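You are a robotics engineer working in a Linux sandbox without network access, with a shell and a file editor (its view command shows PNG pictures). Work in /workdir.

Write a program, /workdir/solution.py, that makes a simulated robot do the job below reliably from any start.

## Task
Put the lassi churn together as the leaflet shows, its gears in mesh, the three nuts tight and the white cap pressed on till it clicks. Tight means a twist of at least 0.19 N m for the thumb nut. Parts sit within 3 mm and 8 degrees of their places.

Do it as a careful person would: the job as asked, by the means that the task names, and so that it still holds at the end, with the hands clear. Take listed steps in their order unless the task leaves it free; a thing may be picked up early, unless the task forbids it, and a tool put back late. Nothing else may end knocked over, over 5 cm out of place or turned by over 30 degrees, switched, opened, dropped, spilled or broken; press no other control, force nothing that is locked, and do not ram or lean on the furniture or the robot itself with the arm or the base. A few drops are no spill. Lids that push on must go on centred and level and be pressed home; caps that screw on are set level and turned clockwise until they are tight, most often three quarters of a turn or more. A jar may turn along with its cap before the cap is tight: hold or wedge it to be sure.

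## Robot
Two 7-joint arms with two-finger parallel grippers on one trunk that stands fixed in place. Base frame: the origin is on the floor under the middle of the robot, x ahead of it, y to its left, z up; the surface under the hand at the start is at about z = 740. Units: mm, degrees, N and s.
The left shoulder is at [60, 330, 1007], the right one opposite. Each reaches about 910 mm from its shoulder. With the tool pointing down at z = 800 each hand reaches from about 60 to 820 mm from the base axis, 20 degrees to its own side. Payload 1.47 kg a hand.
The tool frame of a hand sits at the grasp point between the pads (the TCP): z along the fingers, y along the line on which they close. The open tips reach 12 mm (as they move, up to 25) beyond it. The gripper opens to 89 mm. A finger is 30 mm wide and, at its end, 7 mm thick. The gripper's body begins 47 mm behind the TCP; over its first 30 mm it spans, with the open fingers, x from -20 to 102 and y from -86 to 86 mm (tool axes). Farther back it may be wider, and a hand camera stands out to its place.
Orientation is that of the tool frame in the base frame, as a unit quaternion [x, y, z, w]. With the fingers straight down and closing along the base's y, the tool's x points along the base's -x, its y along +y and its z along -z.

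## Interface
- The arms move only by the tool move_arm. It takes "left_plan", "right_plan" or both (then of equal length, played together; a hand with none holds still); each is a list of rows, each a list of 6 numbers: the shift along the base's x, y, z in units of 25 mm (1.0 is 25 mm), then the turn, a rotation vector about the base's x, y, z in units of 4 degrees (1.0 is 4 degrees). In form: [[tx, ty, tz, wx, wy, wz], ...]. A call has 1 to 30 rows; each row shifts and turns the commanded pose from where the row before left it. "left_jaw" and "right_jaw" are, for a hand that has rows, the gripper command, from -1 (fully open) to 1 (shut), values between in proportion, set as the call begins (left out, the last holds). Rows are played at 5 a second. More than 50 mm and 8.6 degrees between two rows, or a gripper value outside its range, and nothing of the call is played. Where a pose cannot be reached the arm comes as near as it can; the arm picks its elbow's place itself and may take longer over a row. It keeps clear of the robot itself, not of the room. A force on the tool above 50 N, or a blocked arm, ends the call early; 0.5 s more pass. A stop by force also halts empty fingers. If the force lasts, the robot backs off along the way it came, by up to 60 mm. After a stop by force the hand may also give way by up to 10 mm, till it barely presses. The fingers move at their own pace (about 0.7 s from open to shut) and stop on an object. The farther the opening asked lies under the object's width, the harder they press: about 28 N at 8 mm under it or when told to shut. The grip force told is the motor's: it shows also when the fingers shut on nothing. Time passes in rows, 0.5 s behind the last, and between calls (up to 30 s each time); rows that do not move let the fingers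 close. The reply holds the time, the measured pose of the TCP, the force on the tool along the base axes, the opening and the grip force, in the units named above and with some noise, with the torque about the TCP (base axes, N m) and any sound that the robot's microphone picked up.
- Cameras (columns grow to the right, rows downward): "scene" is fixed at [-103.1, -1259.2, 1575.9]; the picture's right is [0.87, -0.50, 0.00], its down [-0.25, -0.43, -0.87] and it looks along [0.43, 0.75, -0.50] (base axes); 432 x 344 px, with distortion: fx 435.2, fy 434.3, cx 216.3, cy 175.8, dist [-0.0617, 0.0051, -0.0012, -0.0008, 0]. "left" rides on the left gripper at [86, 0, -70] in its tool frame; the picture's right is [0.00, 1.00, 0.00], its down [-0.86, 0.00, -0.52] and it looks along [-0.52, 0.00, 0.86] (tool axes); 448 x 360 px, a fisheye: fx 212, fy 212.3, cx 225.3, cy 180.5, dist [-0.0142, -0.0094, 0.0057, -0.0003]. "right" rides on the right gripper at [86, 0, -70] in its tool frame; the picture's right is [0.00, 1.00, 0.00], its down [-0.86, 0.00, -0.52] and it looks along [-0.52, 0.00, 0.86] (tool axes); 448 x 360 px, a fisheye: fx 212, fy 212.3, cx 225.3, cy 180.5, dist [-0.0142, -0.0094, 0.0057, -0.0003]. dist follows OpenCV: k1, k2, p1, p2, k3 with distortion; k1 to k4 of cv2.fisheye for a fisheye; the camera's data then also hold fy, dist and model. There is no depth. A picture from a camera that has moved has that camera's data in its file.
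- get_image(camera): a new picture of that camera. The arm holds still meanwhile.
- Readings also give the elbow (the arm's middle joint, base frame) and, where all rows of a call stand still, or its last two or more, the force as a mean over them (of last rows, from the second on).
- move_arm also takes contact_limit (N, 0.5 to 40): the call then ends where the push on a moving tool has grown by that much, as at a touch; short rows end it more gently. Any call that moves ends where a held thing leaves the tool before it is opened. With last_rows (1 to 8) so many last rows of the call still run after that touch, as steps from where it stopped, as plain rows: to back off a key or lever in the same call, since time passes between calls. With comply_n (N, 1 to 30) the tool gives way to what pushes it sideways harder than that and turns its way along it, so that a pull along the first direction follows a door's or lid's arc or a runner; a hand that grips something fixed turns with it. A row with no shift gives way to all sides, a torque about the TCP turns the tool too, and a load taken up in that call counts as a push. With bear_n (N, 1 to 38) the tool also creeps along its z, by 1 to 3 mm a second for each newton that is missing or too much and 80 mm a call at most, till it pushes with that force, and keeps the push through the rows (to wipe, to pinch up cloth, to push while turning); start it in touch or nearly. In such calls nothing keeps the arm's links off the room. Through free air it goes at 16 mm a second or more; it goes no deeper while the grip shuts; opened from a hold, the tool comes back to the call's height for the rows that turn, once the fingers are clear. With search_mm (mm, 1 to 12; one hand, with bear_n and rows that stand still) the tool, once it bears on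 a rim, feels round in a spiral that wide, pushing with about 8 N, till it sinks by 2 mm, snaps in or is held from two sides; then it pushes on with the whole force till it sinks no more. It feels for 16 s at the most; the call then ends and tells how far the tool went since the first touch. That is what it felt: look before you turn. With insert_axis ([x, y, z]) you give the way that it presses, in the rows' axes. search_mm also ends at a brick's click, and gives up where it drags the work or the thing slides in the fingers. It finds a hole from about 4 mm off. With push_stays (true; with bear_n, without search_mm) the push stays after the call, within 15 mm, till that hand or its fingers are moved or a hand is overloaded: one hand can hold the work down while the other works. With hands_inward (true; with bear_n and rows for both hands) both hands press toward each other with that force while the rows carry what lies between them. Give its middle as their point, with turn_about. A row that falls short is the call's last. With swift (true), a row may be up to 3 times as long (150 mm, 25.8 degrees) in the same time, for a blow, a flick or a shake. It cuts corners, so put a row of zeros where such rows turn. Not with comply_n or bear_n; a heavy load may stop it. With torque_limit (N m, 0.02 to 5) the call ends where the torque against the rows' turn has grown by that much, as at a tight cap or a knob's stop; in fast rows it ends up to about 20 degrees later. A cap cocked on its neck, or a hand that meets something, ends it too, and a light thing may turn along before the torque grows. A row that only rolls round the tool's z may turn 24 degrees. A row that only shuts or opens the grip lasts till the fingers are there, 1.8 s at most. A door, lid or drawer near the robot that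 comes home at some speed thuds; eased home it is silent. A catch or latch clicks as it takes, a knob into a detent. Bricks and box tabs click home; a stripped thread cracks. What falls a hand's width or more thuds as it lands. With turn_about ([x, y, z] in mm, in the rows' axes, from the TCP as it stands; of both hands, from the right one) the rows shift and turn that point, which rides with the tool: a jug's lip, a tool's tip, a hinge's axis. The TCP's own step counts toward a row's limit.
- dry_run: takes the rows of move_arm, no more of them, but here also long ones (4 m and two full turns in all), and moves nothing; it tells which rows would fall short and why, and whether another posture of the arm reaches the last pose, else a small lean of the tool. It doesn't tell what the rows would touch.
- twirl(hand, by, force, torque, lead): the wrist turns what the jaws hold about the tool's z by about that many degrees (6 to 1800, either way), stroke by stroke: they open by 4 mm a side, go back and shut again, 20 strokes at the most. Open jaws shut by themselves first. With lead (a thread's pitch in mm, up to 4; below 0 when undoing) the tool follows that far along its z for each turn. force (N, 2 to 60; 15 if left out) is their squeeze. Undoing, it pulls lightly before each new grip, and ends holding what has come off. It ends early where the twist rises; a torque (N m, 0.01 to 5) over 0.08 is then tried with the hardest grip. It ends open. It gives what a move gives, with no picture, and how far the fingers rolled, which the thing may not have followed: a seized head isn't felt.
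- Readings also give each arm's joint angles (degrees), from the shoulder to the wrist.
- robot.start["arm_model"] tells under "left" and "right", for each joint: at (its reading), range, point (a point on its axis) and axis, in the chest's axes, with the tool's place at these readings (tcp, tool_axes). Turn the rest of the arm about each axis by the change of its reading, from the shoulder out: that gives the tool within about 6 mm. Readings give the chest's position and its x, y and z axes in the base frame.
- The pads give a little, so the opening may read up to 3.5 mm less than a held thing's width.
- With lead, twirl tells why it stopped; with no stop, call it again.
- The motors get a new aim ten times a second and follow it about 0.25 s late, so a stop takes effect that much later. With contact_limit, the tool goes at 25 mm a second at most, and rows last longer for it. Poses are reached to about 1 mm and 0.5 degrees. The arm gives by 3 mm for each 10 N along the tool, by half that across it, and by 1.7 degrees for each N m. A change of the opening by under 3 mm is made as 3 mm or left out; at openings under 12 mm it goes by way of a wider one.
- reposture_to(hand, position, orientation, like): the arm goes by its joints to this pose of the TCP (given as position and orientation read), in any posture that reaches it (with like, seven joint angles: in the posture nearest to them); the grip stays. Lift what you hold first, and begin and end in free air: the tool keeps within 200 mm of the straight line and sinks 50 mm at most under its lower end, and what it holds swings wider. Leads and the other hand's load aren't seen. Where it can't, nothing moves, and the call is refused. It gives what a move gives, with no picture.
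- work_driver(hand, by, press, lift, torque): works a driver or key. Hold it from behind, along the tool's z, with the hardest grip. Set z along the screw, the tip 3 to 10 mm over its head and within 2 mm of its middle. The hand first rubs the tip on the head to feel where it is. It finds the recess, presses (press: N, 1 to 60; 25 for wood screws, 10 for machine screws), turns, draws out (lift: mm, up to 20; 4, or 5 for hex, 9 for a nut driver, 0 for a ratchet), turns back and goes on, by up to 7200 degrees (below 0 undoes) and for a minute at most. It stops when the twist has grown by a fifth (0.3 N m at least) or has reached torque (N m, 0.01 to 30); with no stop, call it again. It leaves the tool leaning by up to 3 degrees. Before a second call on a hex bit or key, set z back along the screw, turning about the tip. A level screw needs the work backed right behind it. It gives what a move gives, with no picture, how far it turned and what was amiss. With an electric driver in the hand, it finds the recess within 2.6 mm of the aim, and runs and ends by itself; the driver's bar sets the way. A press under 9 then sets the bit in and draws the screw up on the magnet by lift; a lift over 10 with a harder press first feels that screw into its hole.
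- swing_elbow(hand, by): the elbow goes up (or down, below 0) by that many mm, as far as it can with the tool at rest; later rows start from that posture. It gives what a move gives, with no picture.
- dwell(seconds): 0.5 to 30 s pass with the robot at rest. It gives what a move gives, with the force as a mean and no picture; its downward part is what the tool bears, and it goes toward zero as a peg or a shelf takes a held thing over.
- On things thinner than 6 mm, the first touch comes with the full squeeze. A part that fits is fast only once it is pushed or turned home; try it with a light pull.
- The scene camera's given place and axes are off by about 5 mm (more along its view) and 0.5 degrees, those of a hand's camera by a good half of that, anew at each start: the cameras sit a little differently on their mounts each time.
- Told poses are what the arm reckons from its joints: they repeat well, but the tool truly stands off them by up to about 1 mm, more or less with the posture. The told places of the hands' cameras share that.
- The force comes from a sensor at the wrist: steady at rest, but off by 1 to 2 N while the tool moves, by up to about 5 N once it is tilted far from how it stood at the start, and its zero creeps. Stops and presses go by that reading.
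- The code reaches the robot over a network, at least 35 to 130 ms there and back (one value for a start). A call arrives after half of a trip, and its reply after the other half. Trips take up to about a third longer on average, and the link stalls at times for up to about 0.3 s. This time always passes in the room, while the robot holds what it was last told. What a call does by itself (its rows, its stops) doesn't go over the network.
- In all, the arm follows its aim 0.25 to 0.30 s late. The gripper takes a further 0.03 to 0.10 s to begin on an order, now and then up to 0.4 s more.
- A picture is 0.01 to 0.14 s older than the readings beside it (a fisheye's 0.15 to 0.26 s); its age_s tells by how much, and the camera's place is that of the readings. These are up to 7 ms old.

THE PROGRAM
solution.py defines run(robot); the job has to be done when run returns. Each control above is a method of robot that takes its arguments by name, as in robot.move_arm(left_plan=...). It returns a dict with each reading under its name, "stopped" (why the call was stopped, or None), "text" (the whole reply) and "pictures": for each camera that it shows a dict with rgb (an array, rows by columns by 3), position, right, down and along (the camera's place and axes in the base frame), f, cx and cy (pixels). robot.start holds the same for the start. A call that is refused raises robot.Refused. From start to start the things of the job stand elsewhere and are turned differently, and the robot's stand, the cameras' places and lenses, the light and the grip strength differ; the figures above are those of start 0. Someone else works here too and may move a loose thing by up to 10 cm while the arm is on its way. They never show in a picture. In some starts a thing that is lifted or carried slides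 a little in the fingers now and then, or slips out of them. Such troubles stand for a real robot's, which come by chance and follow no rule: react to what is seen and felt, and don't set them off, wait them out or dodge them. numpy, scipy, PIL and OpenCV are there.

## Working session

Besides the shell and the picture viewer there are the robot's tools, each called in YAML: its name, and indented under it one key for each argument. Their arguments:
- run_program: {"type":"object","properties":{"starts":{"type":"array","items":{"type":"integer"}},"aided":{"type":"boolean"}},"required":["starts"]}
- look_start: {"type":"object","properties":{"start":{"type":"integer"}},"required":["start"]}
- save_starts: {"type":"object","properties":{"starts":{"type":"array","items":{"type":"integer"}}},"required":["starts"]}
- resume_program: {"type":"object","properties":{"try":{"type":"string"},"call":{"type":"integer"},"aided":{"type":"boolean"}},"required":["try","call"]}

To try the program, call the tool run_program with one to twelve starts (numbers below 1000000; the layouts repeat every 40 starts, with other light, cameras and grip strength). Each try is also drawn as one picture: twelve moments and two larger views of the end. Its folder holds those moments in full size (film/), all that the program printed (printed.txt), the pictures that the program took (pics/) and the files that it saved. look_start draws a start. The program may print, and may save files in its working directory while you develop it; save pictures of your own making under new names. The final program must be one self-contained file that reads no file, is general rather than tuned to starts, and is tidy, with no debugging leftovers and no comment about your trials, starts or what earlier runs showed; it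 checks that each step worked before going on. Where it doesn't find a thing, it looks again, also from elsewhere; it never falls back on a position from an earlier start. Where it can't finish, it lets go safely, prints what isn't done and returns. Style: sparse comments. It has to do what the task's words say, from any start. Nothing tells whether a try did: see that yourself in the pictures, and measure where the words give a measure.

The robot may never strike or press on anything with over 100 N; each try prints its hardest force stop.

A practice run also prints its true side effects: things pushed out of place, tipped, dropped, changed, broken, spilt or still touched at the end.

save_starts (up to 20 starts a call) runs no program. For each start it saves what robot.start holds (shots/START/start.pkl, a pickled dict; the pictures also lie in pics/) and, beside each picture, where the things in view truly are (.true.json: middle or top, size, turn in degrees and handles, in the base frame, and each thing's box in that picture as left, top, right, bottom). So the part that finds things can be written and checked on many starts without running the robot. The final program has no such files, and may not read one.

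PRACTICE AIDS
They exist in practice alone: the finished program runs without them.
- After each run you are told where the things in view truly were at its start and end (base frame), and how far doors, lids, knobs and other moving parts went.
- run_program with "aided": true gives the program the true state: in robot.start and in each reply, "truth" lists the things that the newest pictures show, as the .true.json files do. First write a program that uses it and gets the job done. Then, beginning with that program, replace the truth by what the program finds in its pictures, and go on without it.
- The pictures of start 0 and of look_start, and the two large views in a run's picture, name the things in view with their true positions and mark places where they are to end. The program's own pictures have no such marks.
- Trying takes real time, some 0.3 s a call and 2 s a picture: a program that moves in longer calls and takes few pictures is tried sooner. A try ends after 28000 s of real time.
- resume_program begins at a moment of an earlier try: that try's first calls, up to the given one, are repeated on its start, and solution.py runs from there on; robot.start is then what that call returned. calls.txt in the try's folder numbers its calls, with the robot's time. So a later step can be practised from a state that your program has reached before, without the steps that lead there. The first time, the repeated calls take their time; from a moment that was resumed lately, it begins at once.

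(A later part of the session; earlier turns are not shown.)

```bash
cd /workdir; cat src/f_bench.py
```

```text
# ---------------------------------------------------------------- the bench

class Bench:
    """What is known of the table and the things on it."""

    def __init__(self, views):
        self.chart = chart = Chart((250, -720), (1100, 760), 2.0)
        self.fine_chart = Chart((250, -720), (1000, 760), 1.0)
        self.loose, self.built = [], []
        self.dismissed = []  # places where a patch of colour turned out not to be the part
        (bare,), seen = chart.lay(views, TABLE + 1, lambda view: [view.mask('table wood blend')])
        seen = seen > 0.003
        rows = (bare * seen).sum(axis=1) / (seen.sum(axis=1) + 1)
        self.front = chart.places[np.argmax(ndimage.minimum_filter1d(rows, 7) > 0.5), 0, 0] - 6
        strange = np.float32((1 - bare) * seen * (chart.places[..., 0] > self.front + 30))
        (_, self.leaflet), = stencil(chart, strange, block(140, 430, 0, 0, (70, 0)).outline, np.arange(-20, 21, 2.0), border=10)
        self.clutter = np.zeros(bare.shape, bool)
        self.take_stock(views)
        strange = ndimage.binary_closing((strange > 0.55) | ~seen, np.ones((5, 5))) & ~self.covered(chart.places, 45)
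        strange &= (self.leaflet_distance(chart.places) > 30) & (self.ground(np.dstack([chart.places, bare]), 5) == TABLE)
        lumps = ndimage.binary_dilation(ndimage.binary_opening(strange, np.ones((31, 31))), iterations=40, mask=strange)
        self.clutter = ndimage.binary_dilation(lumps, iterations=7)
        self.loose = [part for part in self.loose if self.on_table(part.middle)]
        self.track(chart, views)

    def take_stock(self, views):
        """Finds everything anew in views of the whole table."""
        self.boards = find_boards(self.chart, views)
        self.loose = [part for part in self.loose if part.kind not in ('deck', 'cover', 'shaft', *WHITE)]
        if self.fitted('deck'):
            deck = self.fitted('deck')[0]
            pose, score = find_plate('deck', Chart(deck.middle - 220, deck.middle + 220, 2.0), views, self.on_table, deck.pose[2, 3])
            if score > 0.3:
                self.shift_churn(level(pose) @ inverse(level(deck.pose)))
        else:
            pose, score = find_pot(self.chart, views, self.on_table)
            if score < 0.25:
                raise Mishap('the pot is not to be seen')
            if self.built:
                pose = pose @ turn(z=180 * round((yaw_of(self.pot.pose) - yaw_of(pose)) / 180))
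                self.shift_churn(pose @ inverse(self.pot.pose))
            else:
                self.built.append(Part('pot', pose))
        for kind, z in ('deck', BOARD + 12), ('cover', BOARD + 6):
            if self.wanted(kind):
                pose, score = find_plate(kind, self.chart, views, lambda p: self.on_table(p) & ~self.covered(p, 4), z)
                if score > 0.28:
                    self.loose.append(Part(kind, pose))
        if self.wanted('shaft'):
            self.suspect('shaft', apply(self.boards[0].pose, HOLDER))
        self.track(self.chart, views)

    def track(self, chart, views):
        """Forgets the small parts that the views no longer show, and notes those that are new."""
        tidy = self.tidied(views)
        (bare,), seen = chart.lay(tidy, BOARD, lambda view: [view.mask('table wood blend')])
        bare[seen < 0.003] = 0.5
        open_ground = self.on_table(chart.places) & ~self.covered(chart.places, 3) & (seen > 0.01)
        for kinds in [[kind] for kind in PAINT if kind in PATCH and kind not in WHITE] + [['crank'], WHITE]:
            if not any(map(self.wanted, kinds)):
                continue
            size = int((2 * PATCH.get(kinds[0], 25) + 36) / chart.cell)
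            found = spots(kinds[0], chart, tidy, (TABLE + 8, BOARD + 8), ndimage.uniform_filter(bare, size))
            found = [spot for spot in found if chart.at(open_ground, spot[1])] + self.strays(kinds[0], views)
            found.sort(key=lambda spot: -spot[0])
            self.loose = [part for part in self.loose if part.kind not in kinds or not chart.holds(part.middle, 25)
                          or chart.at(seen, part.middle + polar(np.arange(0, 360, 60), 15)).min() < 0.1
                          or any(apart(part.middle, point) < 0.5 * part.shape.radius + 6 for _, point in found)]
            for score, point in found:
                lacking = sum(map(self.wanted, kinds)) > sum(part.kind in kinds for part in self.loose)
                known = [part.middle for part in self.loose if part.shape.radius < 60] + self.dismissed
                if (score > 0.42 or lacking and score > 0.17) and all(apart(point, other) > 15 for other in known):
                    self.suspect(kinds[0], point - 8 * UP)

    def tidied(self, views):
        """The views with nothing in them but the open table: no churn, leaflet or floor."""
        tall = np.maximum(self.heights(self.chart, self.boards + self.loose), (TABLE + RIM) * self.in_pot(self.chart.places))
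        tall = cv2.dilate(tall, np.ones((3, 3))) + ~self.on_table(self.chart.places, 7)
        return [view.without(self.chart, tall) for view in views]

    def strays(self, kind, views):
        """Patches of a part that has fallen into the pot, or onto the deck or the cover."""
        found = []
        for base in (self.fitted('deck') or [self.pot]) + [part for part in self.loose if part.kind in ('deck', 'cover')]:
            chart = Chart(base.middle - 110, base.middle + 110, 2.0)
            heights = base.pose[2, 3] + np.array([8, 26] if base in self.built else [8])
            if kind not in WHITE and (base.kind != 'pot' or kind == 'star'):
                found += [(score, point) for score, point in spots(kind, chart, views, heights, np.ones(chart.places.shape[:2]))
                          if apart(point, base.middle) < 95 and all(apart(point, part.middle) > 15 for part in self.fitted(kind))]
        return [(0.4 * min(score, 1), point) for score, point in found]

    def suspect(self, kind, place):
        self.loose.append(Part(kind, shift(*place - SHAPES[kind].middle * [1, 1, 0]), False))

    def remove(self, part):
        """Forgets a part that has been picked up, and what has been fitted after it."""
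        if part in self.built:
            del self.built[self.built.index(part):]
        else:
            self.loose.remove(part)

    def add_to_churn(self, part):
        self.built.append(part)
        self.loose = [other for other in self.loose if self.wanted(other.kind) or other.kind in WHITE]

    def dismiss(self, part):
        self.loose = [other for other in self.loose if other is not part]
        self.dismissed.append(part.middle)

    def measure(self, part, views):
        """Measures a loose part and its neighbours in close views; one that is not there is forgotten."""
        middle = part.middle
        for board in self.boards:
            if box_distance(apply(inverse(board.pose), middle), board.shape.low, board.shape.high) < 60:
                board.pose, _ = fit(board.shape, board.pose, views, (2, 2, 0.01, 0.01, 0.01, 0.7), 'wood', reaches=(4, 2, 1))
        if part.kind in ('shaft', 'deck', 'cover'):
            self.measure_large(part, views)
        else:
            self.identify(part, views)
        if part not in self.loose:
            self.track(Chart(middle - 150, middle + 150, 2.0), views)
        for other in list(self.loose):
            if not other.sure and other.kind != 'shaft' and apart(other.middle, middle) < 45 + other.shape.girth:
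                self.identify(other, views, keep=True)
        ranked = self.built + sorted(self.loose, key=lambda other: (other is not part, not other.sure))
        self.loose = [other for other in self.loose if not any(
            first.kind == other.kind and np.linalg.norm(first.middle - other.middle) < 9 for first in ranked[:ranked.index(other)])]

    def identify(self, part, views, keep=False):
        if part.kind == 'sleeve' and self.in_pot(part.middle):
            pose, score = self.scan('sleeve', views, self.pot.middle, 68)
            score, kind = score + 0.1, part.kind
        else:
            kinds = [kind for kind in WHITE if self.wanted(kind)] if part.kind in WHITE else [part.kind]
            if part.kind in (*WHITE, 'spacer') and apart(part.middle, self.pot.middle) > 86:
                views = self.tidied(views)
            pose, score, kind = best_of((*recognise(kind, views, part.middle, self.ground), kind) for kind in kinds)
        if score > 0.6:
            part.become(kind, pose)
        elif not keep:
            self.dismiss(part)

    def scan(self, kind, views, point, reach):
        places = Chart(point - reach, point + reach, 3.0).places
        free = self.on_table(places) & (self.in_pot(places, -4) | ~self.covered(places, 1)) & (self.leaflet_distance(places) > 14)
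        places = [place for place in places[free] if apart(place, point) < reach and all(apart(place, other) > 12 for other in self.dismissed)]
        places = np.reshape(places, (-1, 2))
        return scan(kind, views, lifted(places, self.ground(lifted(places, 0))), self.built)

    def seek_shaft(self, views):
        pose, score = self.scan('shaft', views, (self.boards[0].middle + self.pot.middle) / 2, 380)
        if score > 0.42:
            self.loose.append(Part('shaft', pose))

    def measure_large(self, part, views):
        if part.kind == 'shaft':
            pose, score = self.boards[0].pose @ shift(*HOLDER), 0.0
            if apart(part.middle, pose[:3, 3]) < 30:
                pose, score = best_of([refit(Part('shaft', pose @ turn(z=yaw)), views, (3, 3, 0.3, 1, 1, 8), self.boards[:1], 3)
                                       for yaw in range(0, 90, 30)])
                pose = squared('shaft', pose, views, np.arange(-44, 45, 2.0), self.boards[:1])
            if score < 0.45:
                lying, agreement = self.scan('shaft', views, part.middle, 50 if part.sure else 150)
                again = part.sure and apart(part.middle, apply(lying, part.shape.middle)) < 6
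                pose, score = best_of([(pose, score), (self.grounded(lying), agreement - 0.2 + 0.07 * again)])
        else:
            pose, score = refit(part, views, (4, 4, 3, 5, 5, 4), spread=4)
            if score < 0.33:
                chart = Chart(part.middle - 200, part.middle + 200, 2.0)
                pose, score = best_of([(pose, score)] + [find_plate(part.kind, chart, views, self.on_table, z)
                                                         for z in (BOARD + 6, part.pose[2, 3], part.pose[2, 3] + 25)])
        if score > 0.28:
            part.become(part.kind, pose)
        else:
            self.dismiss(part)

    def measure_churn(self, views, shaken=False):
        """Measures what is built so far; tells whether it is still there."""
        base = (self.fitted('deck') or self.built)[0]
        first = self.built.index(base)
        slack, others = (2, 2, 0.7, 0.1, 0.1, 2), self.built[first + 1:] * bool(first)
        pose, score = refit(base, views, slack, others, 3)
        if base is self.pot:
            if shaken or apart(pose[:3, 3], base.pose[:3, 3]) > 4:
                pose, score = fit(base.shape, turned_by_ears(pose, views, range(-20, 21)), views, slack, reaches=(1, 0.5))
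        elif shaken or score < 0.4:
            pose, score = best_of(fit(base.shape, pose @ turn(z=yaw), views, slack, None, others, (2.5, 1, 0.5)) for yaw in range(-12, 13, 4))
        if score < 0.25:
            return False
        self.shift_churn(shift(z=base.pose[2, 3] - pose[2, 3]) @ level(pose) @ inverse(level(base.pose)))
        last = self.built[-1]
        if last.kind in ('shaft', 'star', 'sleeve'):
            self.built[1].pose, _ = refit(self.built[1], views, (0.5, 0.5, 0.05, 2, 2, 1), [self.pot, *self.built[2:]])
        elif last.kind in TEETH:
            last.pose, _ = refit(last, views, (1, 1, 0.05, 0.05, 0.05, 4), self.built[first + 1:-1])
        elif not self.wanted('nut') and self.wanted('crank'):
            gear = self.fitted('large gear')[0]
            gear.pose = shift(*apply(base.pose, LARGE_PIN)) @ turn(z=yaw_of(gear.pose))
            gear.pose = squared(gear.kind, gear.pose, views, np.arange(-44, 45, 2.0), self.fitted('cover'))
        return True

    def screens(self, part):
        """The things that may hide some of a loose part."""
        return self.boards[:part.kind == 'shaft'] + self.built[:5] * (part in self.loose)

    def candidates(self, kind, near):
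        """The loose parts that may be of this kind, the nearest first."""
        found = [part for part in self.loose if part.kind == kind or not part.sure and {kind, part.kind} <= {*WHITE}]
        return sorted(found, key=lambda part: apart(part.middle, near))

    @property
    def pot(self):
        return self.built[0]

    def fitted(self, kind):
        return [part for part in self.built if part.kind == kind]

    def wanted(self, kind):
        return COUNT.get(kind, 1) - len(self.fitted(kind))

    def shift_churn(self, change):
        for part in self.built:
            part.pose = change @ part.pose

    def in_the_way(self, step):
        """The loose parts that the pot would run into if it were slid by this much."""
        track = self.pot.pose[:2, 3] + np.linspace(0, 1, 6)[:, None, None] * step[:2]
        gaps = [np.linalg.norm(apply(part.pose, part.shape.hull)[:, :2] - track, axis=2).min(axis=1) for part in self.loose]
        return [part for part, gap in zip(self.loose, gaps) if gap.min() < min(94 + part.shape.girth * (not part.sure), gap[0] - 1)]

    def leaflet_distance(self, points):
        """Level distance from the ground that the leaning leaflet covers."""
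        local = (points[..., :2] - self.leaflet[:2, 3]) @ self.leaflet[:2, :2]
        return box_distance(local, np.array([0, -220]), np.array([400, 220]))

    def on_table(self, points, from_edge=-4):
        within = abs(points[..., 1] - np.mean([board.pose[1, 3] for board in self.boards])) < 570
        return within & (points[..., 0] > self.front + from_edge) & (self.leaflet_distance(points) > 4) & ~self.chart.at(self.clutter, points)

    def in_pot(self, points, grow=0):
        return (np.linalg.norm(points[..., :2] - self.pot.middle[:2], axis=-1) < 78 + grow) & (self.wanted('deck') > 0)

    def covered(self, points, margin):
        """Which points lie under or by the pot, the deck or the cover."""
        heights = paint(self.chart, [part for part in self.built + self.loose if part.shape.radius > 60])
        return self.chart.at(ndimage.distance_transform_edt(heights <= TABLE) * self.chart.cell, points) < margin

    def ground(self, points, grow=0):
        """Height of the flat support under points, with the supports' edges moved out by `grow`."""
        height = TABLE + FLOOR * self.in_pot(points, grow)
        for board in self.boards:
            inside = abs(apply(inverse(board.pose), points)[..., :2]) < board.shape.high[:2] - 1 + grow
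            height = np.where(inside.all(axis=-1), BOARD, height)
        for deck in self.fitted('deck'):
            height = np.where(np.linalg.norm((points - deck.pose[:3, 3])[..., :2], axis=-1) < 86 + grow, deck.pose[2, 3], height)
        return height

    def grounded(self, pose):
        """The pose of a lying shaft, with its collar and its upper end set on the ground where they are near it."""
        collar, end = apply(pose, [22 * UP, 98 * UP])
        rises = self.ground(np.array([collar, end])) + [9 - collar[2], 4 - end[2]]
        rises *= abs(rises) < 4.5
        lean = np.degrees((rises[1] - rises[0]) / 76) * np.cross(pose[:3, 2], UP)
        return shift(*collar + rises[0] * UP) @ turn(*lean) @ shift(*-collar) @ pose

    def heights(self, chart, without):
        heights = paint(chart, [part for part in self.boards + self.built + self.loose if part not in without])
        local = (chart.places - self.leaflet[:2, 3]) @ self.leaflet[:2, :2]
        leaflet = np.clip((local[..., 0] + 3) / 0.43, 0, 280) * (abs(local[..., 1]) < 222)
        return np.float32(np.maximum(heights, TABLE + np.maximum(leaflet, 45 * self.chart.at(self.clutter, chart.places))))

    def free_spots(self, part, shoulders, shun=None):
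        """Roomy flat places for setting a part down within reach of these shoulders, the best first."""
        places, heights = self.chart.places, self.heights(self.chart, [part])
        steps = ndimage.maximum_filter(heights, 3) > ndimage.minimum_filter(heights, 3) + 1
        steps |= (places[..., 0] < self.front + 30) | (abs(places[..., 1] - self.pot.pose[1, 3]) > 440)
        if shun is not None:
            steps |= shun(places)
        flat, roomy, open_air = (ndimage.distance_transform_edt(~blocked) * self.chart.cell
                                 for blocked in (steps, heights > BOARD + 9, heights > BOARD + 40))
        size = 25 if part.kind == 'shaft' else part.shape.girth
        merit = np.minimum(flat - size, 22) + 0.6 * np.minimum(roomy - size, 55) + 0.3 * np.minimum(open_air, 120)
        merit[flat < size + 5] = -1e4
        for shoulder in shoulders:
            reach = np.linalg.norm(places - shoulder[:2], axis=2)
            merit -= 0.05 * abs(reach - 500) + 1e4 * ((reach > 690) | (reach < 330))
        found = []
        for _ in range(8):
            cell = np.unravel_index(np.argmax(merit), merit.shape)
            if merit[cell] > -1e3:
                found.append(np.r_[places[cell], heights[cell]])
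            merit[np.linalg.norm(places - places[cell], axis=2) < 45] = -1e4
        return found


def paint(chart, parts):
    """The heights of these parts over the table."""
    patches = []
    for part in parts:
        for prism in part.shape.solids if part.sure else [disc(part.shape.girth + 4, 0, part.shape.high[2] + 8, part.shape.middle)]:
            corners = apply(part.pose, np.vstack([lifted(prism.outline, z) for z in (prism.z0, prism.z1)]))
            hull = cv2.convexHull(np.int32((corners[:, :2] - chart.low)[:, ::-1] / chart.cell * 8))
            hollow = part.kind == 'pot' and prism is part.shape.solids[0]
            patches += [(corners[:, 2].max(), hull, hollow)] + [(TABLE + FLOOR, hull, False)] * hollow
    heights = np.full(chart.places.shape[:2], TABLE, np.float32)
    for top, hull, hollow in sorted(patches, key=lambda patch: patch[0]):
        if hollow:
            cv2.polylines(heights, [hull], True, top, int(4 / chart.cell), shift=3)
        else:
            cv2.fillConvexPoly(heights, hull, top, shift=3)
    return heights
```

```bash
cd /workdir; cat src/e_find.py
```

```text
# ---------------------------------------------------------------- finding things

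# Radius of the patch of colour that a part makes on a chart.
PATCH = {'star': 26, 'sleeve': 11, 'cap': 9, 'small gear': 16, 'middle gear': 19, 'large gear': 28, 'spacer': 8, 'nut': 12}
WHITE = 'sleeve', 'cap'
GREY = 'table steel white cream glass black'


def stencil(chart, layer, outline, yaws, count=1, border=8.0, contrast=1.0):
    """Where an outline covers most of a layer and its border least, as (score, level pose), the best first."""
    half = int((np.linalg.norm(outline, axis=1).max() + border) / chart.cell) + 4
    scores = []
    for yaw in yaws:
        inside = np.zeros((2 * half + 1,) * 2, np.uint8)
        cv2.fillPoly(inside, [np.int32(np.round(apply(turn(z=yaw), lifted(outline, 0))[:, 1::-1] / chart.cell)) + half], 1)
        gap = ndimage.distance_transform_edt(1 - inside) * chart.cell
        around = (gap > 3) & (gap <= 3 + border)
        scores.append(cv2.filter2D(layer, -1, np.float32(inside / inside.sum() - contrast * around / around.sum())))
    best, found = np.max(scores, axis=0), []
    for _ in range(count):
        cell = np.unravel_index(np.argmax(best), best.shape)
        found.append((float(best[cell]), shift(*chart.places[cell]) @ turn(z=yaws[np.argmax([s[cell] for s in scores])])))
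        best[np.linalg.norm(chart.places - chart.places[cell], axis=2) < 1.7 * np.linalg.norm(outline, axis=1).mean()] = -1
    return found


def spots(kind, chart, views, heights, bare):
    """Patches like this part's with bare ground around them, as (score, point), the best first."""
    found = []
    for z in heights:
        (layer,), _ = chart.lay(views, z, lambda view: [view.mask(PAINT[kind])])
        if kind == 'crank':
            patches = stencil(chart, layer, block(84, 16, 0, 0).outline, np.arange(0, 180, 12), 4)
        else:
            patches = stencil(chart, layer * (bare > 0.2), disc(PATCH[kind], 0, 0).outline, [0], 12, contrast=1.5)
        for score, pose in patches:
            point = apply(pose, z * UP)
            found.append((score * min(1, chart.at(bare, point) / 0.55) * (1.6 if kind == 'star' else 1), point))
    found.sort(key=lambda spot: -spot[0])
    return [(score, point) for k, (score, point) in enumerate(found)
            if score > 0.12 and all(apart(point, other) > 1.5 * PATCH.get(kind, 25) for _, other in found[:k])]


def patch_rays(kind, view, point):
    """Sight lines near a point that show the part's colour, and how surely they do."""
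    weights = view.mask(TINT[kind]) * view.clear
    pixels = np.argwhere(weights > 0.35)
    rays = view.rays(pixels[:, ::-1])
    near = np.linalg.norm(np.cross(rays, point - view.pose[:3, 3]), axis=1) < SHAPES[kind].radius + (15 if kind == 'crank' else 5)
    return rays[near], weights[tuple(pixels[near].T)]


def middle_of_patch(kind, views, point):
    """Where the sight lines through the middles of the part's patches meet."""
    for _ in range(3):
        normal, pull = 0.004 * np.eye(3), 0.004 * point
        for view in views:
            rays, weights = patch_rays(kind, view, point)
            if len(rays):
                eye, ray = view.pose[:3, 3], unit(weights @ rays)
                normal += np.eye(3) - np.outer(ray, ray)
                pull += eye - ray * (ray @ eye)
        point = np.linalg.solve(normal, pull)
    return point


def guesses(kind, views, middle):
    """Poses whose silhouettes are centred on a point, those first that stay within the patches and fill them."""
    poses, shape = np.array(attitudes(kind)), SHAPES[kind]
    points = np.einsum('kij,nj->kni', poses[:, :3, :3], shape.bulk - shape.middle)
    normal, pull = 0.05 * np.eye(3), np.zeros((len(poses), 3))
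    for view in views:
        across = np.linalg.svd((middle - view.pose[:3, 3])[None])[2][1:]
        cells = np.sort(np.round(points @ across.T / 4) @ [1, 1j], axis=1)
        first = np.diff(cells, axis=1, prepend=1e3) != 0
        centre = 4 * (cells * first).sum(axis=1) / first.sum(axis=1)
        normal += across.T @ across
        pull += np.c_[centre.real, centre.imag] @ across
    places = middle - pull @ np.linalg.inv(normal)
    poses[:, :3, 3], points = places - poses[:, :3, :3] @ shape.middle, points[:, :150] + places[:, None]
    scores = np.zeros(len(poses))
    for view in views:
        pixels, rays = np.float32(view.project(points)), patch_rays(kind, view, middle)[0]
        scale = view.focal[0] / np.linalg.norm(middle - view.pose[:3, 3])
        scores += sample(cv2.GaussianBlur(view.mask(TINT[kind]), (0, 0), 1.5 * scale), pixels).mean(axis=1)
        marks = np.float32(view.project(view.pose[:3, 3] + np.random.default_rng(0).permutation(rays)[:50]))
        for mark in marks:
            scores += np.exp(-np.square(pixels - mark).sum(axis=2).min(axis=1) / (4 * scale) ** 2) / len(marks)
    return poses[np.argsort(-scores)]


def overlap(kind, pose, view):
    """How well the part's silhouette and its patch of colour coincide, from 0 to 1."""
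    shape, eye, back = SHAPES[kind], view.pose[:3, 3], inverse(pose)
    middle = apply(pose, shape.middle)
    size = 1.2 * shape.radius * view.focal[0] / np.linalg.norm(middle - eye)
    pixels = view.project(middle) + size * np.dstack(np.mgrid[-1:1:36j, -1:1:36j])
    covered = shape.hit(apply(back, eye), apply(back, eye + view.rays(pixels).reshape(-1, 3)), True).reshape(36, 36)
    clear, mask = (np.clip(sample(image, pixels), 0, 1) for image in (view.clear, view.mask(TINT[kind])))
    return (clear * covered * mask).sum() / ((clear * np.maximum(covered, mask)).sum() + 1)


def bore_shade(shape, pose, view):
    """Above zero if the bore is dark where the view looks into it, below zero if it is not."""
    bore, total = shape.bores[0], 0.0
    for z, sense in (bore.z0, -1), (bore.z1, 1):
        facing_eye = sense * unit(apply(inverse(pose), view.pose[:3, 3]) - z * UP)[2]
        if not shape.contains((z + sense) * UP):
            rings = polar(np.arange(0, 360, 30), np.array([[0.4 * bore.circle[1]], [0.75 * shape.girth]])) + z * UP
            within, around = np.median(sample(view.tones, view.project(apply(pose, rings)))[..., 0], axis=1)
            total += np.clip(4 * facing_eye - 0.6, 0, 1) * np.clip((around - within) / 0.12 - 1, -1, 1)
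    return total


def attitudes(kind):
    """Ways in which a part may be lying."""
    if kind == 'crank':
        return [turn(z=yaw) @ turn(y=pitch) @ turn(x=roll) for yaw in range(0, 360, 6) for pitch in (-22, -8, 0, 9, 22)
                for roll in (0, 20, -20, 55, -55, 90, -90, 115, -115, 180)]
    period, step = (360 / TEETH[kind], 90 / TEETH[kind]) if kind in TEETH else (PERIOD.get(kind, 1), 12)
    tilts = (0, 14, 28) if kind == 'star' else (0, 20, 38, 58, 90) if kind in REVERSIBLE else (0, 18, 36, 58, 90, 118, 150, 180)
    return [turn(*polar(way, tilt)) @ turn(z=yaw) for tilt in tilts
            for way in np.arange(0, 360, 360 if tilt % 180 == 0 else 45 if tilt < 25 else 24) for yaw in np.arange(0, period, step)]


def reversed_pose(kind, pose):
    return pose @ shift(z=2 * SHAPES[kind].middle[2]) @ turn(x=180)


def best_of(trials):
    return max(trials, key=lambda trial: trial[1])


def refit(part, views, slack, others=(), spread=2.0):
    """The pose, near the one expected, at which a part agrees best with the views, and how well it does."""
    starts = [shift(*step) @ part.pose for step in np.r_[np.zeros((1, 3)), polar(np.arange(0, 360, 90), spread)]]
    colour = None if part.kind in (*WHITE, 'deck') else part.colour
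    return best_of(fit(part.shape, start, views, slack, colour, others, (2, 1, 0.5), part.pose) for start in starts)


def evidence(shape, pose, views, colour, others=()):
    """How well a silhouette agrees with the views, and how many inner edges the shape explains."""
    outlines = [o for o in (Outline(shape, pose, view, colour, others) for view in views) if len(o.points) > 10]
    if not outlines:
        return 0.0
    agreement, inner = np.concatenate([o.agreement(pose) for o in outlines]), np.concatenate([o.sides == 0 for o in outlines])
    return float((agreement - 0.17 * inner).sum() / ((~inner).sum() + 5))


def squared(kind, pose, views, turns, others=()):
    """The pose turned by that one of the turns at which the faint edges of the part's square show best."""
    slips = np.array(list(itertools.product(np.arange(-1.5, 1.6, 0.5), repeat=2)))[:, None]

    def contrast(trial, view):
        outline = Outline(SHAPES[kind], trial, view, None, others)
        on_square = abs(abs(outline.points[:, :2]).max(axis=1) - 4.2) < 0.3
        points, directions = outline.points[on_square], outline.directions[on_square]
        if len(points) < 10:
            return 0.0
        pixels = view.project(apply(trial, points))
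        across = unit(view.project(apply(trial, points + 0.1 * directions)) - pixels)[:, ::-1] * [-0.8, 0.8]
        slopes = sample(view.tones, pixels + across + slips) - sample(view.tones, pixels - across + slips)
        edge = np.unique(np.cross(points, directions).round(1) + 0.0, axis=0, return_inverse=True)[1].ravel()
        return sum(np.linalg.norm(slopes[:, edge == k].sum(axis=1), axis=1) for k in set(edge)).max() / np.sqrt(len(points))

    return max((pose @ turn(z=angle) for angle in turns), key=lambda trial: sum(contrast(trial, view) for view in views))


def recognise(kind, views, point, ground):
    """The pose of a part that lies near a point, and how well it agrees with the views; ground gives heights."""
    shape, colour = SHAPES[kind], None if kind in WHITE else TINT[kind]
    middle = middle_of_patch(kind, views, point)
    poses = guesses(kind, views, middle)

    def settled(pose, slack, reaches):
        pose, _ = fit(shape, pose, views, slack, colour, reaches=reaches)
        filled = np.mean([overlap(kind, pose, view) for view in views])
        score = evidence(shape, pose, views, colour)
        if colour:
            score += 0.5 * filled
        else:
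            shade = np.mean([bore_shade(shape, pose, view) for view in views])
            score = score * np.sqrt(shape.girth / 11) + min(filled, 0.42) + 0.2 * min(shade, 0.4) - 0.22
        cloud = apply(pose, shape.cloud)
        afloat = max((cloud[:, 2] - ground(cloud, 3)).min(), (ground(cloud, -3) - cloud[:, 2]).max())
        return pose, score - 0.015 * np.clip(afloat - 2, 0, 12)

    def polished(starts, slack):
        reaches = (5, 2.5, 1.2) if shape.radius > 40 else (2.5, 1.2)
        trials = sorted((settled(pose, slack, reaches) for pose in starts), key=lambda trial: -trial[1])
        return best_of(settled(pose, slack, (1.2, 0.6)) for pose, _ in trials[:3])

    flat = [shift(z=z - apply(pose, shape.cloud)[:, 2].min()) @ pose for sense in (1, -1)
            for pose in poses[sense * poses[:, 2, 2] > 0.999][:4] for z in {float(ground(middle, grow)) for grow in (-4, 4)}]
    leaning = polished(poses[:30], (4, 4, 4, 15, 15, 15))
    for _ in range(2):
        about = leaning[0] @ shift(*shape.solids[0].middle)
        starts = [about @ flip @ turn(*lean) @ inverse(about) @ leaning[0]
                  for flip in (turn(), turn(x=180)) for lean in np.r_[np.zeros((1, 3)), polar(np.arange(0, 360, 60), 14)]]
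        leaning = best_of([leaning, polished(starts, (4, 4, 4, 15, 15, 15))])
    pose, score = polished(flat + [level(leaning[0])], (4, 4, 1, 0.1, 0.1, 8))
    sink = min((ground(middle, grow) - apply(pose, shape.cloud)[:, 2].min() for grow in (-4, 4)), key=abs)
    pose, score = best_of([(shift(z=sink * (abs(sink) < 3.5)) @ pose, score + 0.03 + 0.6 / shape.radius), leaning])
    if kind in ('small gear', 'large gear'):
        pose = squared(kind, pose, views, np.arange(0, 180, 360 / TEETH[kind]))
    return reversed_pose(kind, pose) if kind in REVERSIBLE and pose[2, 2] < 0 else pose, score


def edge_scores(shape, pose, places, views, others):
    """For a shape in this attitude on each of some neighbouring places, how much of its outline lies along edges."""
    total, count, typical = np.zeros(len(places)), 5, shift(*places.mean(axis=0)) @ pose
    for view in views:
        outline = Outline(shape, typical, view, None, others)
        points, directions = outline.points[::3], outline.directions[::3]
        run = view.project(apply(typical, points + directions)) - view.project(apply(typical, points))
        pixels = view.project(places[:, None] + apply(pose, np.r_[shape.bulk[:10], points]))
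        x, y = np.moveaxis(np.int32(np.clip(pixels + 0.5, 0, np.array(view.rgb.shape[1::-1]) - 1)), 2, 0)
        edges = view.creases[np.int32(np.round(bearing(run.T) / 22.5)) % 8, y[:, 10:], x[:, 10:]].sum(axis=1)
        total += edges * (1 - view.masks['wood'][y[:, :10], x[:, :10]].mean(axis=1))
        count += len(points) / np.sqrt(outline.share + 1e-3)
    return total / count


def scan(kind, views, places, others):
    """Finds a grey part that lies on one of these places by its edges; returns its pose and how well it agrees."""
    shape, found, trials = SHAPES[kind], [], [(np.eye(4), 0.0)]
    if kind == 'shaft':
        poses = [turn(z=yaw) @ turn(y=LYING_SHAFT) for yaw in range(0, 180, 6)]
    else:
        poses = [turn()] + [turn(z=yaw) @ turn(y=90) for yaw in range(0, 180, 15)]
    poses = [shift(*-apply(pose, shape.middle)[:2], -apply(pose, shape.hull)[:, 2].min()) @ pose for pose in poses]
    tiles = np.floor(places[:, :2] / 50) @ [1, 1j]
    for tile in (places[tiles == number] for number in np.unique(tiles)):
        near = facing(views, tile.mean(axis=0), 3)
        for pose in poses:
            scores = edge_scores(shape, pose, tile, near, others)
            found.append((scores.max(), tile[np.argmax(scores)], pose, near))
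    for _, place, pose, near in sorted(found, key=lambda entry: -entry[0])[:24]:
        for yaw, slide in itertools.product((0, 180), (-8, 0, 8)) if kind == 'shaft' else [(0, 0)]:
            trial, _ = fit(shape, shift(*place) @ turn(z=yaw) @ pose @ shift(z=slide), near, (4, 4, 1, 1.5, 1.5, 5), None, others)
            bulk = apply(trial, shape.bulk[:60])
            grey = [(view.shows(bulk, others) * sample(view.mask(GREY), view.project(bulk[None]))).mean() for view in near]
            trials.append((trial, evidence(shape, trial, near, None, others) * np.clip(sum(sorted(grey)[-2:]) / 1.2, 0, 1)))
    return best_of(trials)


def find_plate(kind, chart, views, allowed, z):
    """The pose of the deck or the cover, and how well it agrees with the views."""
    def looks(view):
        return [view.mask(PAINT[kind])] if kind == 'deck' else [view.mask('glass steel white'), view.mask('glass steel white blend')]

    shape, trials = SHAPES[kind], []
    for layer in np.float32(chart.lay(views, z, looks)[0] * allowed(chart.places)):
        starts = [stencil(chart, layer, shape.solids[0].outline, np.arange(first, first + 60, 5))[0] for first in range(0, 360, 60)]
        for _, start in sorted(starts, key=lambda found: -found[0])[:3]:
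            near = facing(views, apply(start, z * UP), 3)
            pose, _ = fit(shape, shift(z=z) @ start, near, (6, 6, 5, 5, 5, 5), PAINT.get(kind), reaches=(7, 4, 2))
            trials.append(fit(shape, pose, near, (4, 4, 4, 5, 5, 3), reaches=(3, 1.5, 0.7)))
    return best_of(trials)


def turned_by_ears(pose, views, turns):
    """The pot's pose, turned by one of the turns if its ears show clearly better there."""
    def support(angle):
        trial = pose @ turn(z=angle)
        outlines = [o for o in (Outline(SHAPES['pot'], trial, view) for view in views) if len(o.points) > 10]
        return sum((o.agreement(trial) - 0.2)[abs(o.points[:, 0]) > 84].sum() for o in outlines) + 5 * (angle == 0)

    return pose @ turn(z=max(turns, key=support))


def find_pot(chart, views, allowed):
    """The pose of the open pot, and how well it agrees with the views."""
    shape, slack = SHAPES['pot'], (8, 8, 0.5, 0.1, 0.1, 5)

    def edginess(view):
        slope = np.hypot(*np.gradient(view.tones[..., 0]))
        return [slope / (slope + 0.03), view.mask('steel glass black')]

    (edges, steel), _ = chart.lay(views, TABLE + RIM, edginess)
    radius = np.hypot(*np.mgrid[-48:49, -48:49]) * chart.cell
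    rim, beside, within = (zone / zone.sum() for zone in (abs(radius - 80) < 3, abs(abs(radius - 80) - 10) < 4, radius < 76))
    scores = cv2.filter2D(edges, -1, rim - beside) + 0.15 * cv2.filter2D(steel, -1, within) - ~allowed(chart.places)
    pose = shift(*chart.places[np.unravel_index(np.argmax(scores), scores.shape)], TABLE)
    views = facing(views, apply(pose, RIM * UP), 3)
    pose, _ = fit(shape, pose, views, slack, reaches=(6, 3, 1.5))
    pose, score = fit(shape, turned_by_ears(pose, views, range(180)), views, slack, reaches=(1.5, 0.7))
    return shift(*pose[:2, 3], TABLE) @ turn(z=yaw_of(pose)), score


def find_boards(chart, views):
    (layer,), _ = chart.lay(views, BOARD, lambda view: [view.mask('wood')])
    found = stencil(chart, layer, block(322, 288, 0, 0).outline, np.arange(-20, 21, 2.0), 2, border=15)
    boards = []
    for kind, (_, pose) in zip(('gear board', 'deck board'), sorted(found, key=lambda f: f[1][1, 3])):
        pose = shift(z=BOARD) @ pose
        pose, _ = fit(SHAPES[kind], pose, facing(views, pose[:3, 3], 4), (5, 5, 0.1, 0.01, 0.01, 2), 'wood', reaches=(5, 2))
        boards.append(Part(kind, pose))
    return boards


def facing(views, point, count):
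    """The views that show a point best."""
    def merit(view):
        eye = view.pose[:3, 3]
        return view.shows(point + polar(np.arange(0, 360, 45), 40)).mean() * (eye[2] - point[2]) / np.linalg.norm(eye - point) ** 3
    return sorted(views, key=merit)[::-1][:count]
```

```bash
cd /workdir; sed -n 262,372p src/j_job.py; cat src/c_parts.py; cat dev.py; cat tf.sh tr.sh
```

```text
FAVOURED = {'shaft': 4, 'crank': 1}  # so many of the first seats are as the leaflet draws them
ON_SHAFT = 'star', 'sleeve', 'deck'
SHAFT_LENGTH, THREAD, PITCH = 98.0, 7.5, 1.25
TIGHT = 0.19
REACH = 688.0


def meshing(gear, kind, place):
    """The pose at a place in which a gear of this kind meshes with another."""
    way = bearing(place - gear.pose[:3, 3])
    return shift(*place) @ turn(z=way + 180 + (180 + (way - yaw_of(gear.pose)) * TEETH[gear.kind]) / TEETH[kind])


class Assembler(Worker):
    accepted_strain = REACH + 12

    def work(self):
        self.begin()
        pot = self.bench.pot
        pot.pose = min((pot.pose, pot.pose @ turn(z=180)),
                       key=lambda pose: max(self.strain(pose), REACH - 15) + 0.05 * abs(wrap(yaw_of(pose) + 90)))
        for _ in range(len(STEPS) + 8):
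            if not self.to_do():
                return
            self.see_through(self.to_do()[0])
        raise Mishap('the work keeps coming apart')

    def to_do(self):
        return STEPS[len(self.bench.built) - 1:] if self.bench else STEPS

    def see_through(self, kind):
        bench, to_do = self.bench, self.to_do()
        self.focus, self.surveys = bench.boards[0].middle, 0
        bench.dismissed, self.left.barred, self.right.barred = [], [], []
        for _ in range(16):
            with self.attempt(kind):
                self.unload()
                if self.strain(bench.pot.pose) > self.accepted_strain:
                    self.slide_pot()
                self.install(kind)
            if self.to_do() != to_do:
                return
            if self.surveys >= MOST_SURVEYS:
                break
        raise Mishap(f'the {kind} could not be fitted')

    def strain(self, pot):
        """How far the arms have to reach, at the most, with the pot in this pose."""
        right = [apart(self.right.shoulder, point) for point in apply(pot, STUDS)]
        left = [apart(self.left.shoulder, point) for point in apply(pot, [SPOUT, LARGE_PIN])]
        return max(right + left)

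    def plan_slide(self, clear_of, stuck):
        """The shift of the pot that serves best: short, on the bare table and with little in its way."""
        bench, pot = self.bench, self.bench.pot

        def trouble(step):
            rim = pot.pose[:3, 3] + polar(ANY_WAY, 87) + np.linspace(0.25, 1, 4)[:, None, None] * step
            crowding = sum(max(168 - apart(pot.middle + step, point), 0) for point in clear_of)
            crowding += 0.1 * sum(max(140 - apart(pot.middle + step, part.middle), 0) for part in bench.loose)
            overreach = max(self.strain(shift(*step) @ pot.pose) - REACH + 8, 0) * (0.1 if clear_of else 1)
            barred = rim[..., 0].min() < bench.front + 20 or step[0] > 0 and bench.leaflet_distance(rim).min() < 15
            return (np.linalg.norm(step) + 8 * (overreach + crowding) + 60 * (bench.ground(rim) == BOARD).sum() + 1e4 * barred
                    + sum(2000 if part in stuck else 70 for part in bench.in_the_way(step)))

        return min(lifted(np.mgrid[-240:141:10, -200:201:10].reshape(2, -1).T, 0), key=trouble)

    def slide_pot(self, clear_of=()):
        """Slides the pot along the table till every seat is within reach, or away from some points."""
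        bench, pot = self.bench, self.bench.pot
        stuck = bench.candidates('shaft', pot.middle)
        for _ in range(5):
            step = self.plan_slide(clear_of, stuck)
            if not clear_of:
                self.accepted_strain = max(self.accepted_strain, self.strain(shift(*step) @ pot.pose) + 12) + 2
                if self.strain(pot.pose) < self.accepted_strain:
                    return
            if not bench.in_the_way(step):
                return self.drag_pot(step)
            track = pot.pose[:2, 3] + np.linspace(0, 1, 6)[:, None, None, None] * step[:2]
            for part in bench.in_the_way(step):
                if part in bench.loose:
                    self.inspect(part)
                if part in bench.in_the_way(step):
                    self.move_aside(part, shun=lambda places: np.linalg.norm(places - track, axis=-1).min(axis=0) < 150)
                    stuck.append(part)
        raise Mishap('there is no room to slide the pot')

    def drag_pot(self, step):
        bench, pot = self.bench, self.bench.pot
        handle = (bench.fitted('deck') or [pot])[0]
        room = Room(bench, [handle])

        def lag(grip):
            tool = handle.pose @ grip.hold
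            return tool[2, 2] - unit((tool - pot.pose)[:2, 3]) @ unit(step[:2])

        for arm in self.nearest_arms(pot.middle):
            self.watch_churn(arm)
            for grip in sorted(itertools.islice(grips(handle, room, arm, True), 150), key=lag):
                tool = handle.pose @ grip.hold
                if arm.reaches(*[shift(*share * step + lift * UP) @ tool for share, lift in ((0.5, 0), (1, 0), (1, 25))]):
                    self.take(arm, handle, grip)
                    start = arm.pose
                    arm.move(shift(*step) @ arm.aim, pace=5, contact_limit=25)
                    bench.shift_churn(shift(*(arm.pose - start)[:2, 3]))
                    self.let_go(arm, 20)
                    return self.watch_churn(arm)
        raise Mishap('the pot cannot be slid along')

    def watch_churn(self, arm):
# ---------------------------------------------------------------- the churn

def toothed(count, height):
    pitch_radius = 1.5 * count
    flank = [(pitch_radius - 3.85, 2.0), (pitch_radius - 0.4, 2.0), (pitch_radius + 2.6, 0.72)]
    tooth = np.array([(r, -w, 0) for r, w in flank] + [(r, w, 0) for r, w in flank[::-1]])
    return Prism(np.vstack([apply(turn(z=360 * k / count), tooth) for k in range(count)]), 0, height)


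EARS = np.array([[95, 0, 0], [-95, 0, 0.0]])
STUDS = np.array([[-34, 30, 0], [60, 48, 0], [20, -52, 0.0]])
LARGE_PIN, MIDDLE_PIN, SPOUT = np.array([[51.3, 0, 0], [16.5, 28.8, 0], [-48, -28, 0.0]])
FLOOR, RIM = 5.0, 86.0
HOLDER, KNOB = np.array([[115, 100, 1.0], [68, 0, 0]])
TEETH = {'small gear': 10, 'middle gear': 12, 'large gear': 18}
SHAPES = {
    'pot': Shape([disc(82, 0, RIM)] + [block(24, 24, 82, 86, 0.98 * at) for at in EARS]
                 + [disc(4, 86, 97, at, bevel=1) for at in EARS] + [disc(7.5, FLOOR, 25)], [disc(78.3, FLOOR, RIM)], pitch=2.0),
    'shaft': Shape([disc(3.5, 0, 20), disc(9, 20, 24), block(8, 8, 24, 98)]),
    'star': Shape([disc(12, 0, 14), block(58, 6.4, 1, 13), block(6.4, 58, 1, 13)], [block(8.8, 8.8, 0, 14)]),
    'sleeve': Shape([disc(11, 0, 16, bevel=0.4)], [disc(6, 0, 16, bevel=0.3)]),
    'deck': Shape([plate([((0, 0), 85)] + [(at, 11) for at in EARS], -5, 0), disc(15.2, 0, 14, SPOUT)]
                  + [disc(3.9, 0, 32, at, bevel=0.6, plain=False) for at in STUDS]
                  + [disc(3.9, 0, 13, at, bevel=0.8, plain=False) for at in (LARGE_PIN, MIDDLE_PIN)],
                  [disc(6, -5, 0), disc(11.9, -5, 14, SPOUT)] + [disc(4.3, -5, 0, at) for at in EARS], pitch=2.0),
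    'small gear': Shape([toothed(10, 9), disc(9.5, 9, 14, bevel=0.2)], [block(8.6, 8.6, 0, 14)]),
    'middle gear': Shape([toothed(12, 9), disc(9.5, 9, 14, bevel=0.2)], [disc(4.3, 0, 14)]),
    'large gear': Shape([toothed(18, 9), disc(8, 9, 30), block(8, 8, 30, 42), disc(2.9, 42, 51, bevel=0.4)]),
    'spacer': Shape([disc(8, 0, 16, bevel=0.3)], [disc(4.4, 0, 16, bevel=0.2)]),
    'cover': Shape([plate([(at - LARGE_PIN, 14) for at in STUDS] + [((0, 0), 20)], 0, 4, plain=False), disc(14, 4, 16)],
                   [disc(4.4, 0, 4, at - LARGE_PIN, plain=False) for at in STUDS] + [disc(8.5, 0, 16)], pitch=1.6),
    'nut': Shape([disc(12.1, 4, 14, bevel=0.2), disc(7.5, 0, 4)], [disc(3.7, 0, 14, bevel=0.4)]),
    'crank': Shape([disc(10.1, 0, 12), block(68, 13.5, 8, 12, KNOB / 2), disc(8.3, 8, 12, KNOB), disc(6.8, 12, 25, KNOB, flare=(0, 2.9)),
                    disc(9.7, 25, 35, KNOB), disc(6.5, 35, 38.8, KNOB, flare=(3.2, 0))], [block(8.8, 8.8, 0, 12)], rounded=[25, 35]),
    'cap': Shape([disc(9, 0, 10), disc(7.3, 10, 15.5, flare=(1.7, 0))], [disc(3.2, 0, 10)], rounded=[10]),
    'gear board': Shape([block(320, 290, -10, 0), disc(12, 0, 21, HOLDER), disc(5.5, 0, 8, (-45, -45))]
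                        + [disc(3.5, 0, 7, at) for at in ((-45, 0), (-45, 50), (-45, 100), (-110, -100))], pitch=5),
    'deck board': Shape([block(330, 290, -10, 0), block(24, 12, 0, 8, (-95, -115))]
                        + [block(120, 10, 0, 8, (-90, y)) for y in (35, 105)], pitch=5),
}
PAINT = {'star': 'brown', 'sleeve': 'white cream steel', 'cap': 'white cream steel', 'small gear': 'orange', 'middle gear': 'green',
         'large gear': 'blue', 'spacer': 'black', 'nut': 'brass', 'crank': 'red', 'deck': 'cream white',
         'gear board': 'wood', 'deck board': 'wood'}
# Glare and blurred rims shift some colours into a neighbouring one; from close by that counts too.
TINT = {**PAINT, 'small gear': 'orange brown', 'star': 'brown orange'}
# The least turn about its axis that leaves a part looking the same; round parts have none.
PERIOD = {'pot': 180, 'shaft': 90, 'star': 90, 'deck': 360, 'small gear': 180, 'middle gear': 30, 'large gear': 180,
          'cover': 360, 'crank': 360}
COUNT = {'star': 2, 'spacer': 3, 'nut': 3}
REVERSIBLE = 'star', 'sleeve', 'spacer'
LYING_SHAFT = 94  # its tilt when it lies on its collar and its upper end


class Part:
    def __init__(self, kind, pose, sure=True):
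        self.become(kind, pose, sure)

    def become(self, kind, pose, sure=True):
        self.kind, self.pose = kind, pose
        self.shape, self.colour = SHAPES[kind], TINT.get(kind)
        self.sure = sure  # the pose is measured, not guessed from a patch of colour

    @property
    def middle(self):
        return apply(self.pose, self.shape.middle)


# dev helpers: loads src/[a-z]_*.py into this namespace
import glob,pickle,json,sys,time
for _f in sorted(glob.glob('/workdir/src/[a-y]_*.py')): exec(compile(open(_f).read(),_f,'exec'))
np.set_printoptions(precision=2,suppress=True,linewidth=170)
NOM=shift(86,0,-70); _a=np.arcsin(0.5173); NOM[:3,:3]=np.array([[0,1,0],[-np.cos(_a),0,-np.sin(_a)],[-np.sin(_a),0,np.cos(_a)]]).T
def mkview(pic,cam,opening=89):
    v=View(pic,cam,None,opening); v.hand=v.told@inverse(NOM); v.raw=np.asarray(pic['rgb']); return v
def loadlog(f,cams):
    out=[]
    for n,side,o in pickle.load(open(f,'rb')):
        v=mkview(o['pictures'][side],cams[side]); v.name=n; v.side=side; out.append(v)
    return out
class P:
    def __init__(s,shape,pose,colour=None): s.shape,s.pose,s.colour=shape,pose,colour
def show(v,parts=(),at=None,half=None,n=300,gain=1.0,img=None,label='',others=()):
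    "crop round `at` with the model edges dotted in"
    if at is None: at=apply(parts[0].pose,parts[0].shape.middle)
    if half is None: half=parts[0].shape.radius*1.1+2
    at=np.array(at,float); c=v.project(at[None])[0]; h=half*212/np.linalg.norm(at-v.pose[:3,3]); s=n/(2*h)
    M=np.array([[-s,0,n/2+s*c[0]],[0,-s,n/2+s*c[1]]])
    src=getattr(v,'raw',v.rgb)[...,::-1] if img is None else img
    im=cv2.warpAffine(np.clip(src.astype('f')*gain,0,255).astype(np.uint8),M,(n,n),flags=cv2.INTER_CUBIC)
    for p in parts:
        o=Outline(p.shape,p.pose,v,None,others)
        if len(o.points):
            for q,sd in zip(v.project(apply(p.pose,o.points))@M[:,:2].T+M[:,2],o.sides):
                cv2.circle(im,tuple(int(x) for x in np.round(q*4)),4,(0,255,255) if sd else (255,0,255),-1,cv2.LINE_AA,2)
    if label: cv2.putText(im,str(label),(2,12),0,0.42,(0,0,0),3); cv2.putText(im,str(label),(2,12),0,0.42,(255,255,255),1)
    return im
def grid(ims,cols,f='v/a.jpg'):
    ims=list(ims); ims+=[np.zeros_like(ims[0])]*(-len(ims)%cols)
    cv2.imwrite(f,np.vstack([np.hstack(ims[i:i+cols]) for i in range(0,len(ims),cols)]),[cv2.IMWRITE_JPEG_QUALITY,88])
def sift_ba(cam,V):
    from scipy.optimize import least_squares
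    S=cv2.SIFT_create(contrastThreshold=0.02); F=[]
    for v in V:
        g=cv2.resize(cv2.cvtColor(v.raw,cv2.COLOR_RGB2GRAY),None,fx=2,fy=2,interpolation=cv2.INTER_CUBIC)
        m=np.zeros_like(g); m[:430]=1
        k,d=S.detectAndCompute(g,m); F.append(((np.array([x.pt for x in k])-0.75)/2,d))
    A=[]
    for i,j in itertools.combinations(range(len(V)),2):
        if np.linalg.norm(V[i].told[:3,3]-V[j].told[:3,3])<15: continue
        M=[a for a,b in cv2.BFMatcher().knnMatch(F[i][1],F[j][1],k=2) if a.distance<.75*b.distance]
        if len(M)>5: A.append((i,j,F[i][0][[m.queryIdx for m in M]],F[j][0][[m.trainIdx for m in M]]))
    def res(x):
        cam.mount=nudged(np.eye(4),x); r=[]
        for i,j,a,b in A:
            ra,rb=V[i].rays(a),V[j].rays(b); t=unit(V[i].pose[:3,3]-V[j].pose[:3,3])
            r.append(212*(unit(np.cross(t,ra))*rb).sum(1))
        return np.r_[np.concatenate(r),x/[3,3,3,.3,.3,.3]*.3]
    x=np.zeros(6)
    for s in (4,1.5,.5): x=least_squares(res,x,loss='cauchy',f_scale=s).x
    r=res(x); print('sift',x,len(r),(abs(r)<1).sum())
def loadlog(f,cams):
    out=[]
    for n,side,o in pickle.load(open(f,'rb')):
        v=mkview(o['pictures'][side],cams[side],o.get('w',89)); v.name=n; v.side=side; v.o=o; out.append(v)
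    return out
def cams32():
    c=dict(left=Camera(),right=Camera()); c['right'].mount=nudged(np.eye(4),np.array([3.8,-1,6.8,-.35,.35,.2])); c['left'].mount=nudged(np.eye(4),np.array([-.3,1,2.2,0,.3,0])); return c
def whole(v,n=400,gain=1.2,parts=(),label=''):
    at=v.pose[:3,3]+200*v.rays([225,150]); return show(v,parts,at,140,n,gain,label=label or getattr(v,'name',''))
def loadrun(d):
    c=dict(left=Camera(),right=Camera()); V=loadlog(d+'/log.pkl',c)
    for side in c:
        S=[v for v in V if v.side==side and v.name=='survey'][:6]; calibrate(S)
        if 'learn_colours' in globals(): learn_colours(S)
    return V
KIND=lambda n:{'gear deck':'deck','gear cover':'cover'}.get(n,n if n.endswith('gear') else n.split()[-1])
def tpose(t):
    "pose of a level thing from its truth entry"
    k=KIND(t['name']); R=turn(z=t['yaw']); sh=SHAPES[k]; m=sh.middle.copy()
    if k=='deck': m[2]=10
    return shift(*t['centre'])@R@shift(*-m)
RUNS=[f'runs/017_start{s}' for s in (45,47,58,69,75,77)]
PAL=dict(table=(150,170,150),wood=(90,150,190),white=(255,255,255),cream=(190,230,240),steel=(130,100,100),black=(0,0,0),brown=(20,50,110),orange=(0,130,255),brass=(0,230,230),red=(0,0,230),green=(0,200,0),blue=(255,0,0),blend=(150,150,170))
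class Run:
    "pictures and fits of a traced run"
    def __init__(s,d):
        import os
        s.d=d=d if d.startswith('runs') else glob.glob(f'runs/{d.split(":")[0].zfill(3)}_start{d.split(":")[1]}')[0]
        s.D=D=pickle.load(open(d+'/dbg.pkl','rb')); s.cams={}
        for side,(m,c) in D['cams'].items(): s.cams[side]=Camera(); s.cams[side].mount=m; s.cams[side].cast=c
        F=sorted((int(os.path.basename(f).split('_')[0]),f) for f in glob.glob(d+'/pics/*.png'))
        F=[f for n,f in F if n and 'scene' not in f]; s.meta={v[0]:(v,f) for v,f in zip(D['views'],F)}; s.cache={}; s.fits=D['fits']
    def __getitem__(s,n):
        if isinstance(n,(list,tuple)): return [s[k] for k in n]
        if n not in s.cache:
            (n,side,hand,w,held),f=s.meta[n]; pic=json.load(open(f[:-3]+'json')); pic=pic.get('camera_data',pic); pic['rgb']=cv2.imread(f)[...,::-1]
            v=View(pic,s.cams[side],hand,w,held and Part(*held)); v.raw=pic['rgb']; v.n=v.name=n; v.side=side; s.cache[n]=v
        return s.cache[n]
    def bench(s,n):
        st=[x for x in s.D['states'] if x['n']<=n][-1]; b=Bench.__new__(Bench)
        b.chart=Chart((250,-720),(1100,760),2.0); b.fine_chart=Chart((250,-720),(1000,760),1.0)
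        for k in('loose','built','boards'): setattr(b,k,[Part(*p) for p in st[k]])
        b.front,b.leaflet=st['front'],st['leaflet']; sh=b.chart.places.shape[:2]; b.clutter=np.unpackbits(st['clutter'])[:sh[0]*sh[1]].reshape(sh)>0; b.aims=st['aims']; b.dismissed=[]
        return b
    def showfits(s,n0,n1,n=260,gain=1.1):
        ims=[]
        for k,kind,pose,vs,held in s.fits:
            if n0<=k<=n1:
                for v in s[vs]:
                    if held: v=v.moved(np.eye(4),v.opening)
                    ims.append(show(v,[Part(kind,pose)],half=SHAPES[kind].radius*1.2+6,n=n,gain=gain,label=f'{k} {kind} v{v.n}'))
        return ims
def mosaic(V,z=750,B=None,extra=()):
    ch=Chart((250,-720),(1100,760),2.0); L,w=ch.lay(V,z,lambda v:[v.rgb[...,k] for k in(2,1,0)]); im=np.ascontiguousarray(np.clip(np.moveaxis(L,0,2)*1.2,0,255).astype(np.uint8))
    if B:
        cv2.drawContours(im,cv2.findContours(np.uint8(B.on_table(ch.places)),cv2.RETR_LIST,cv2.CHAIN_APPROX_NONE)[0],-1,(0,0,255))
    for p in ([*B.loose,*B.built,*B.boards] if B else [])+list(extra):
        q=np.int32((apply(p.pose,p.shape.hull)[:,:2]-ch.low)[:,::-1]/2); cv2.polylines(im,[cv2.convexHull(q)],True,(0,255,255) if p.kind not in WHITE else (255,0,255))
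    return im[::-1,::-1]
def survey(R,n0=0): return R[[n for n in R.meta if n>n0][:12]]
T () 
{ 
    awk -v a=$2 -v b=$3 '$1>=a && $1<=b' runs/032_start$1/trace.txt | sed -E 's/ +/ /g' | cut -c1-${4:-170}
}
#!/bin/bash
# tr.sh RUN : troubles per start
for d in runs/$(printf %03d $1)_start*; do echo "== ${d##*start} $(grep 'END real' $d/trace.txt | awk '{print $2"s sim",$5"s real"}')"; grep -E 'PRINT|REFUSED|Error|force on|blocked|thud' $d/trace.txt | sed -E 's/^ *([0-9]+) +[0-9]+ +(PRINT )?/\1 /' | awk '{n=$1;$1="";if($0==p){c++}else{if(p!="")print "  "f p (c>1?" x"c:"");p=$0;c=1;f=n}}END{print "  "f p (c>1?" x"c:"")}' | cut -c1-150 | sed 's/Not fitted.*//' ; done
```

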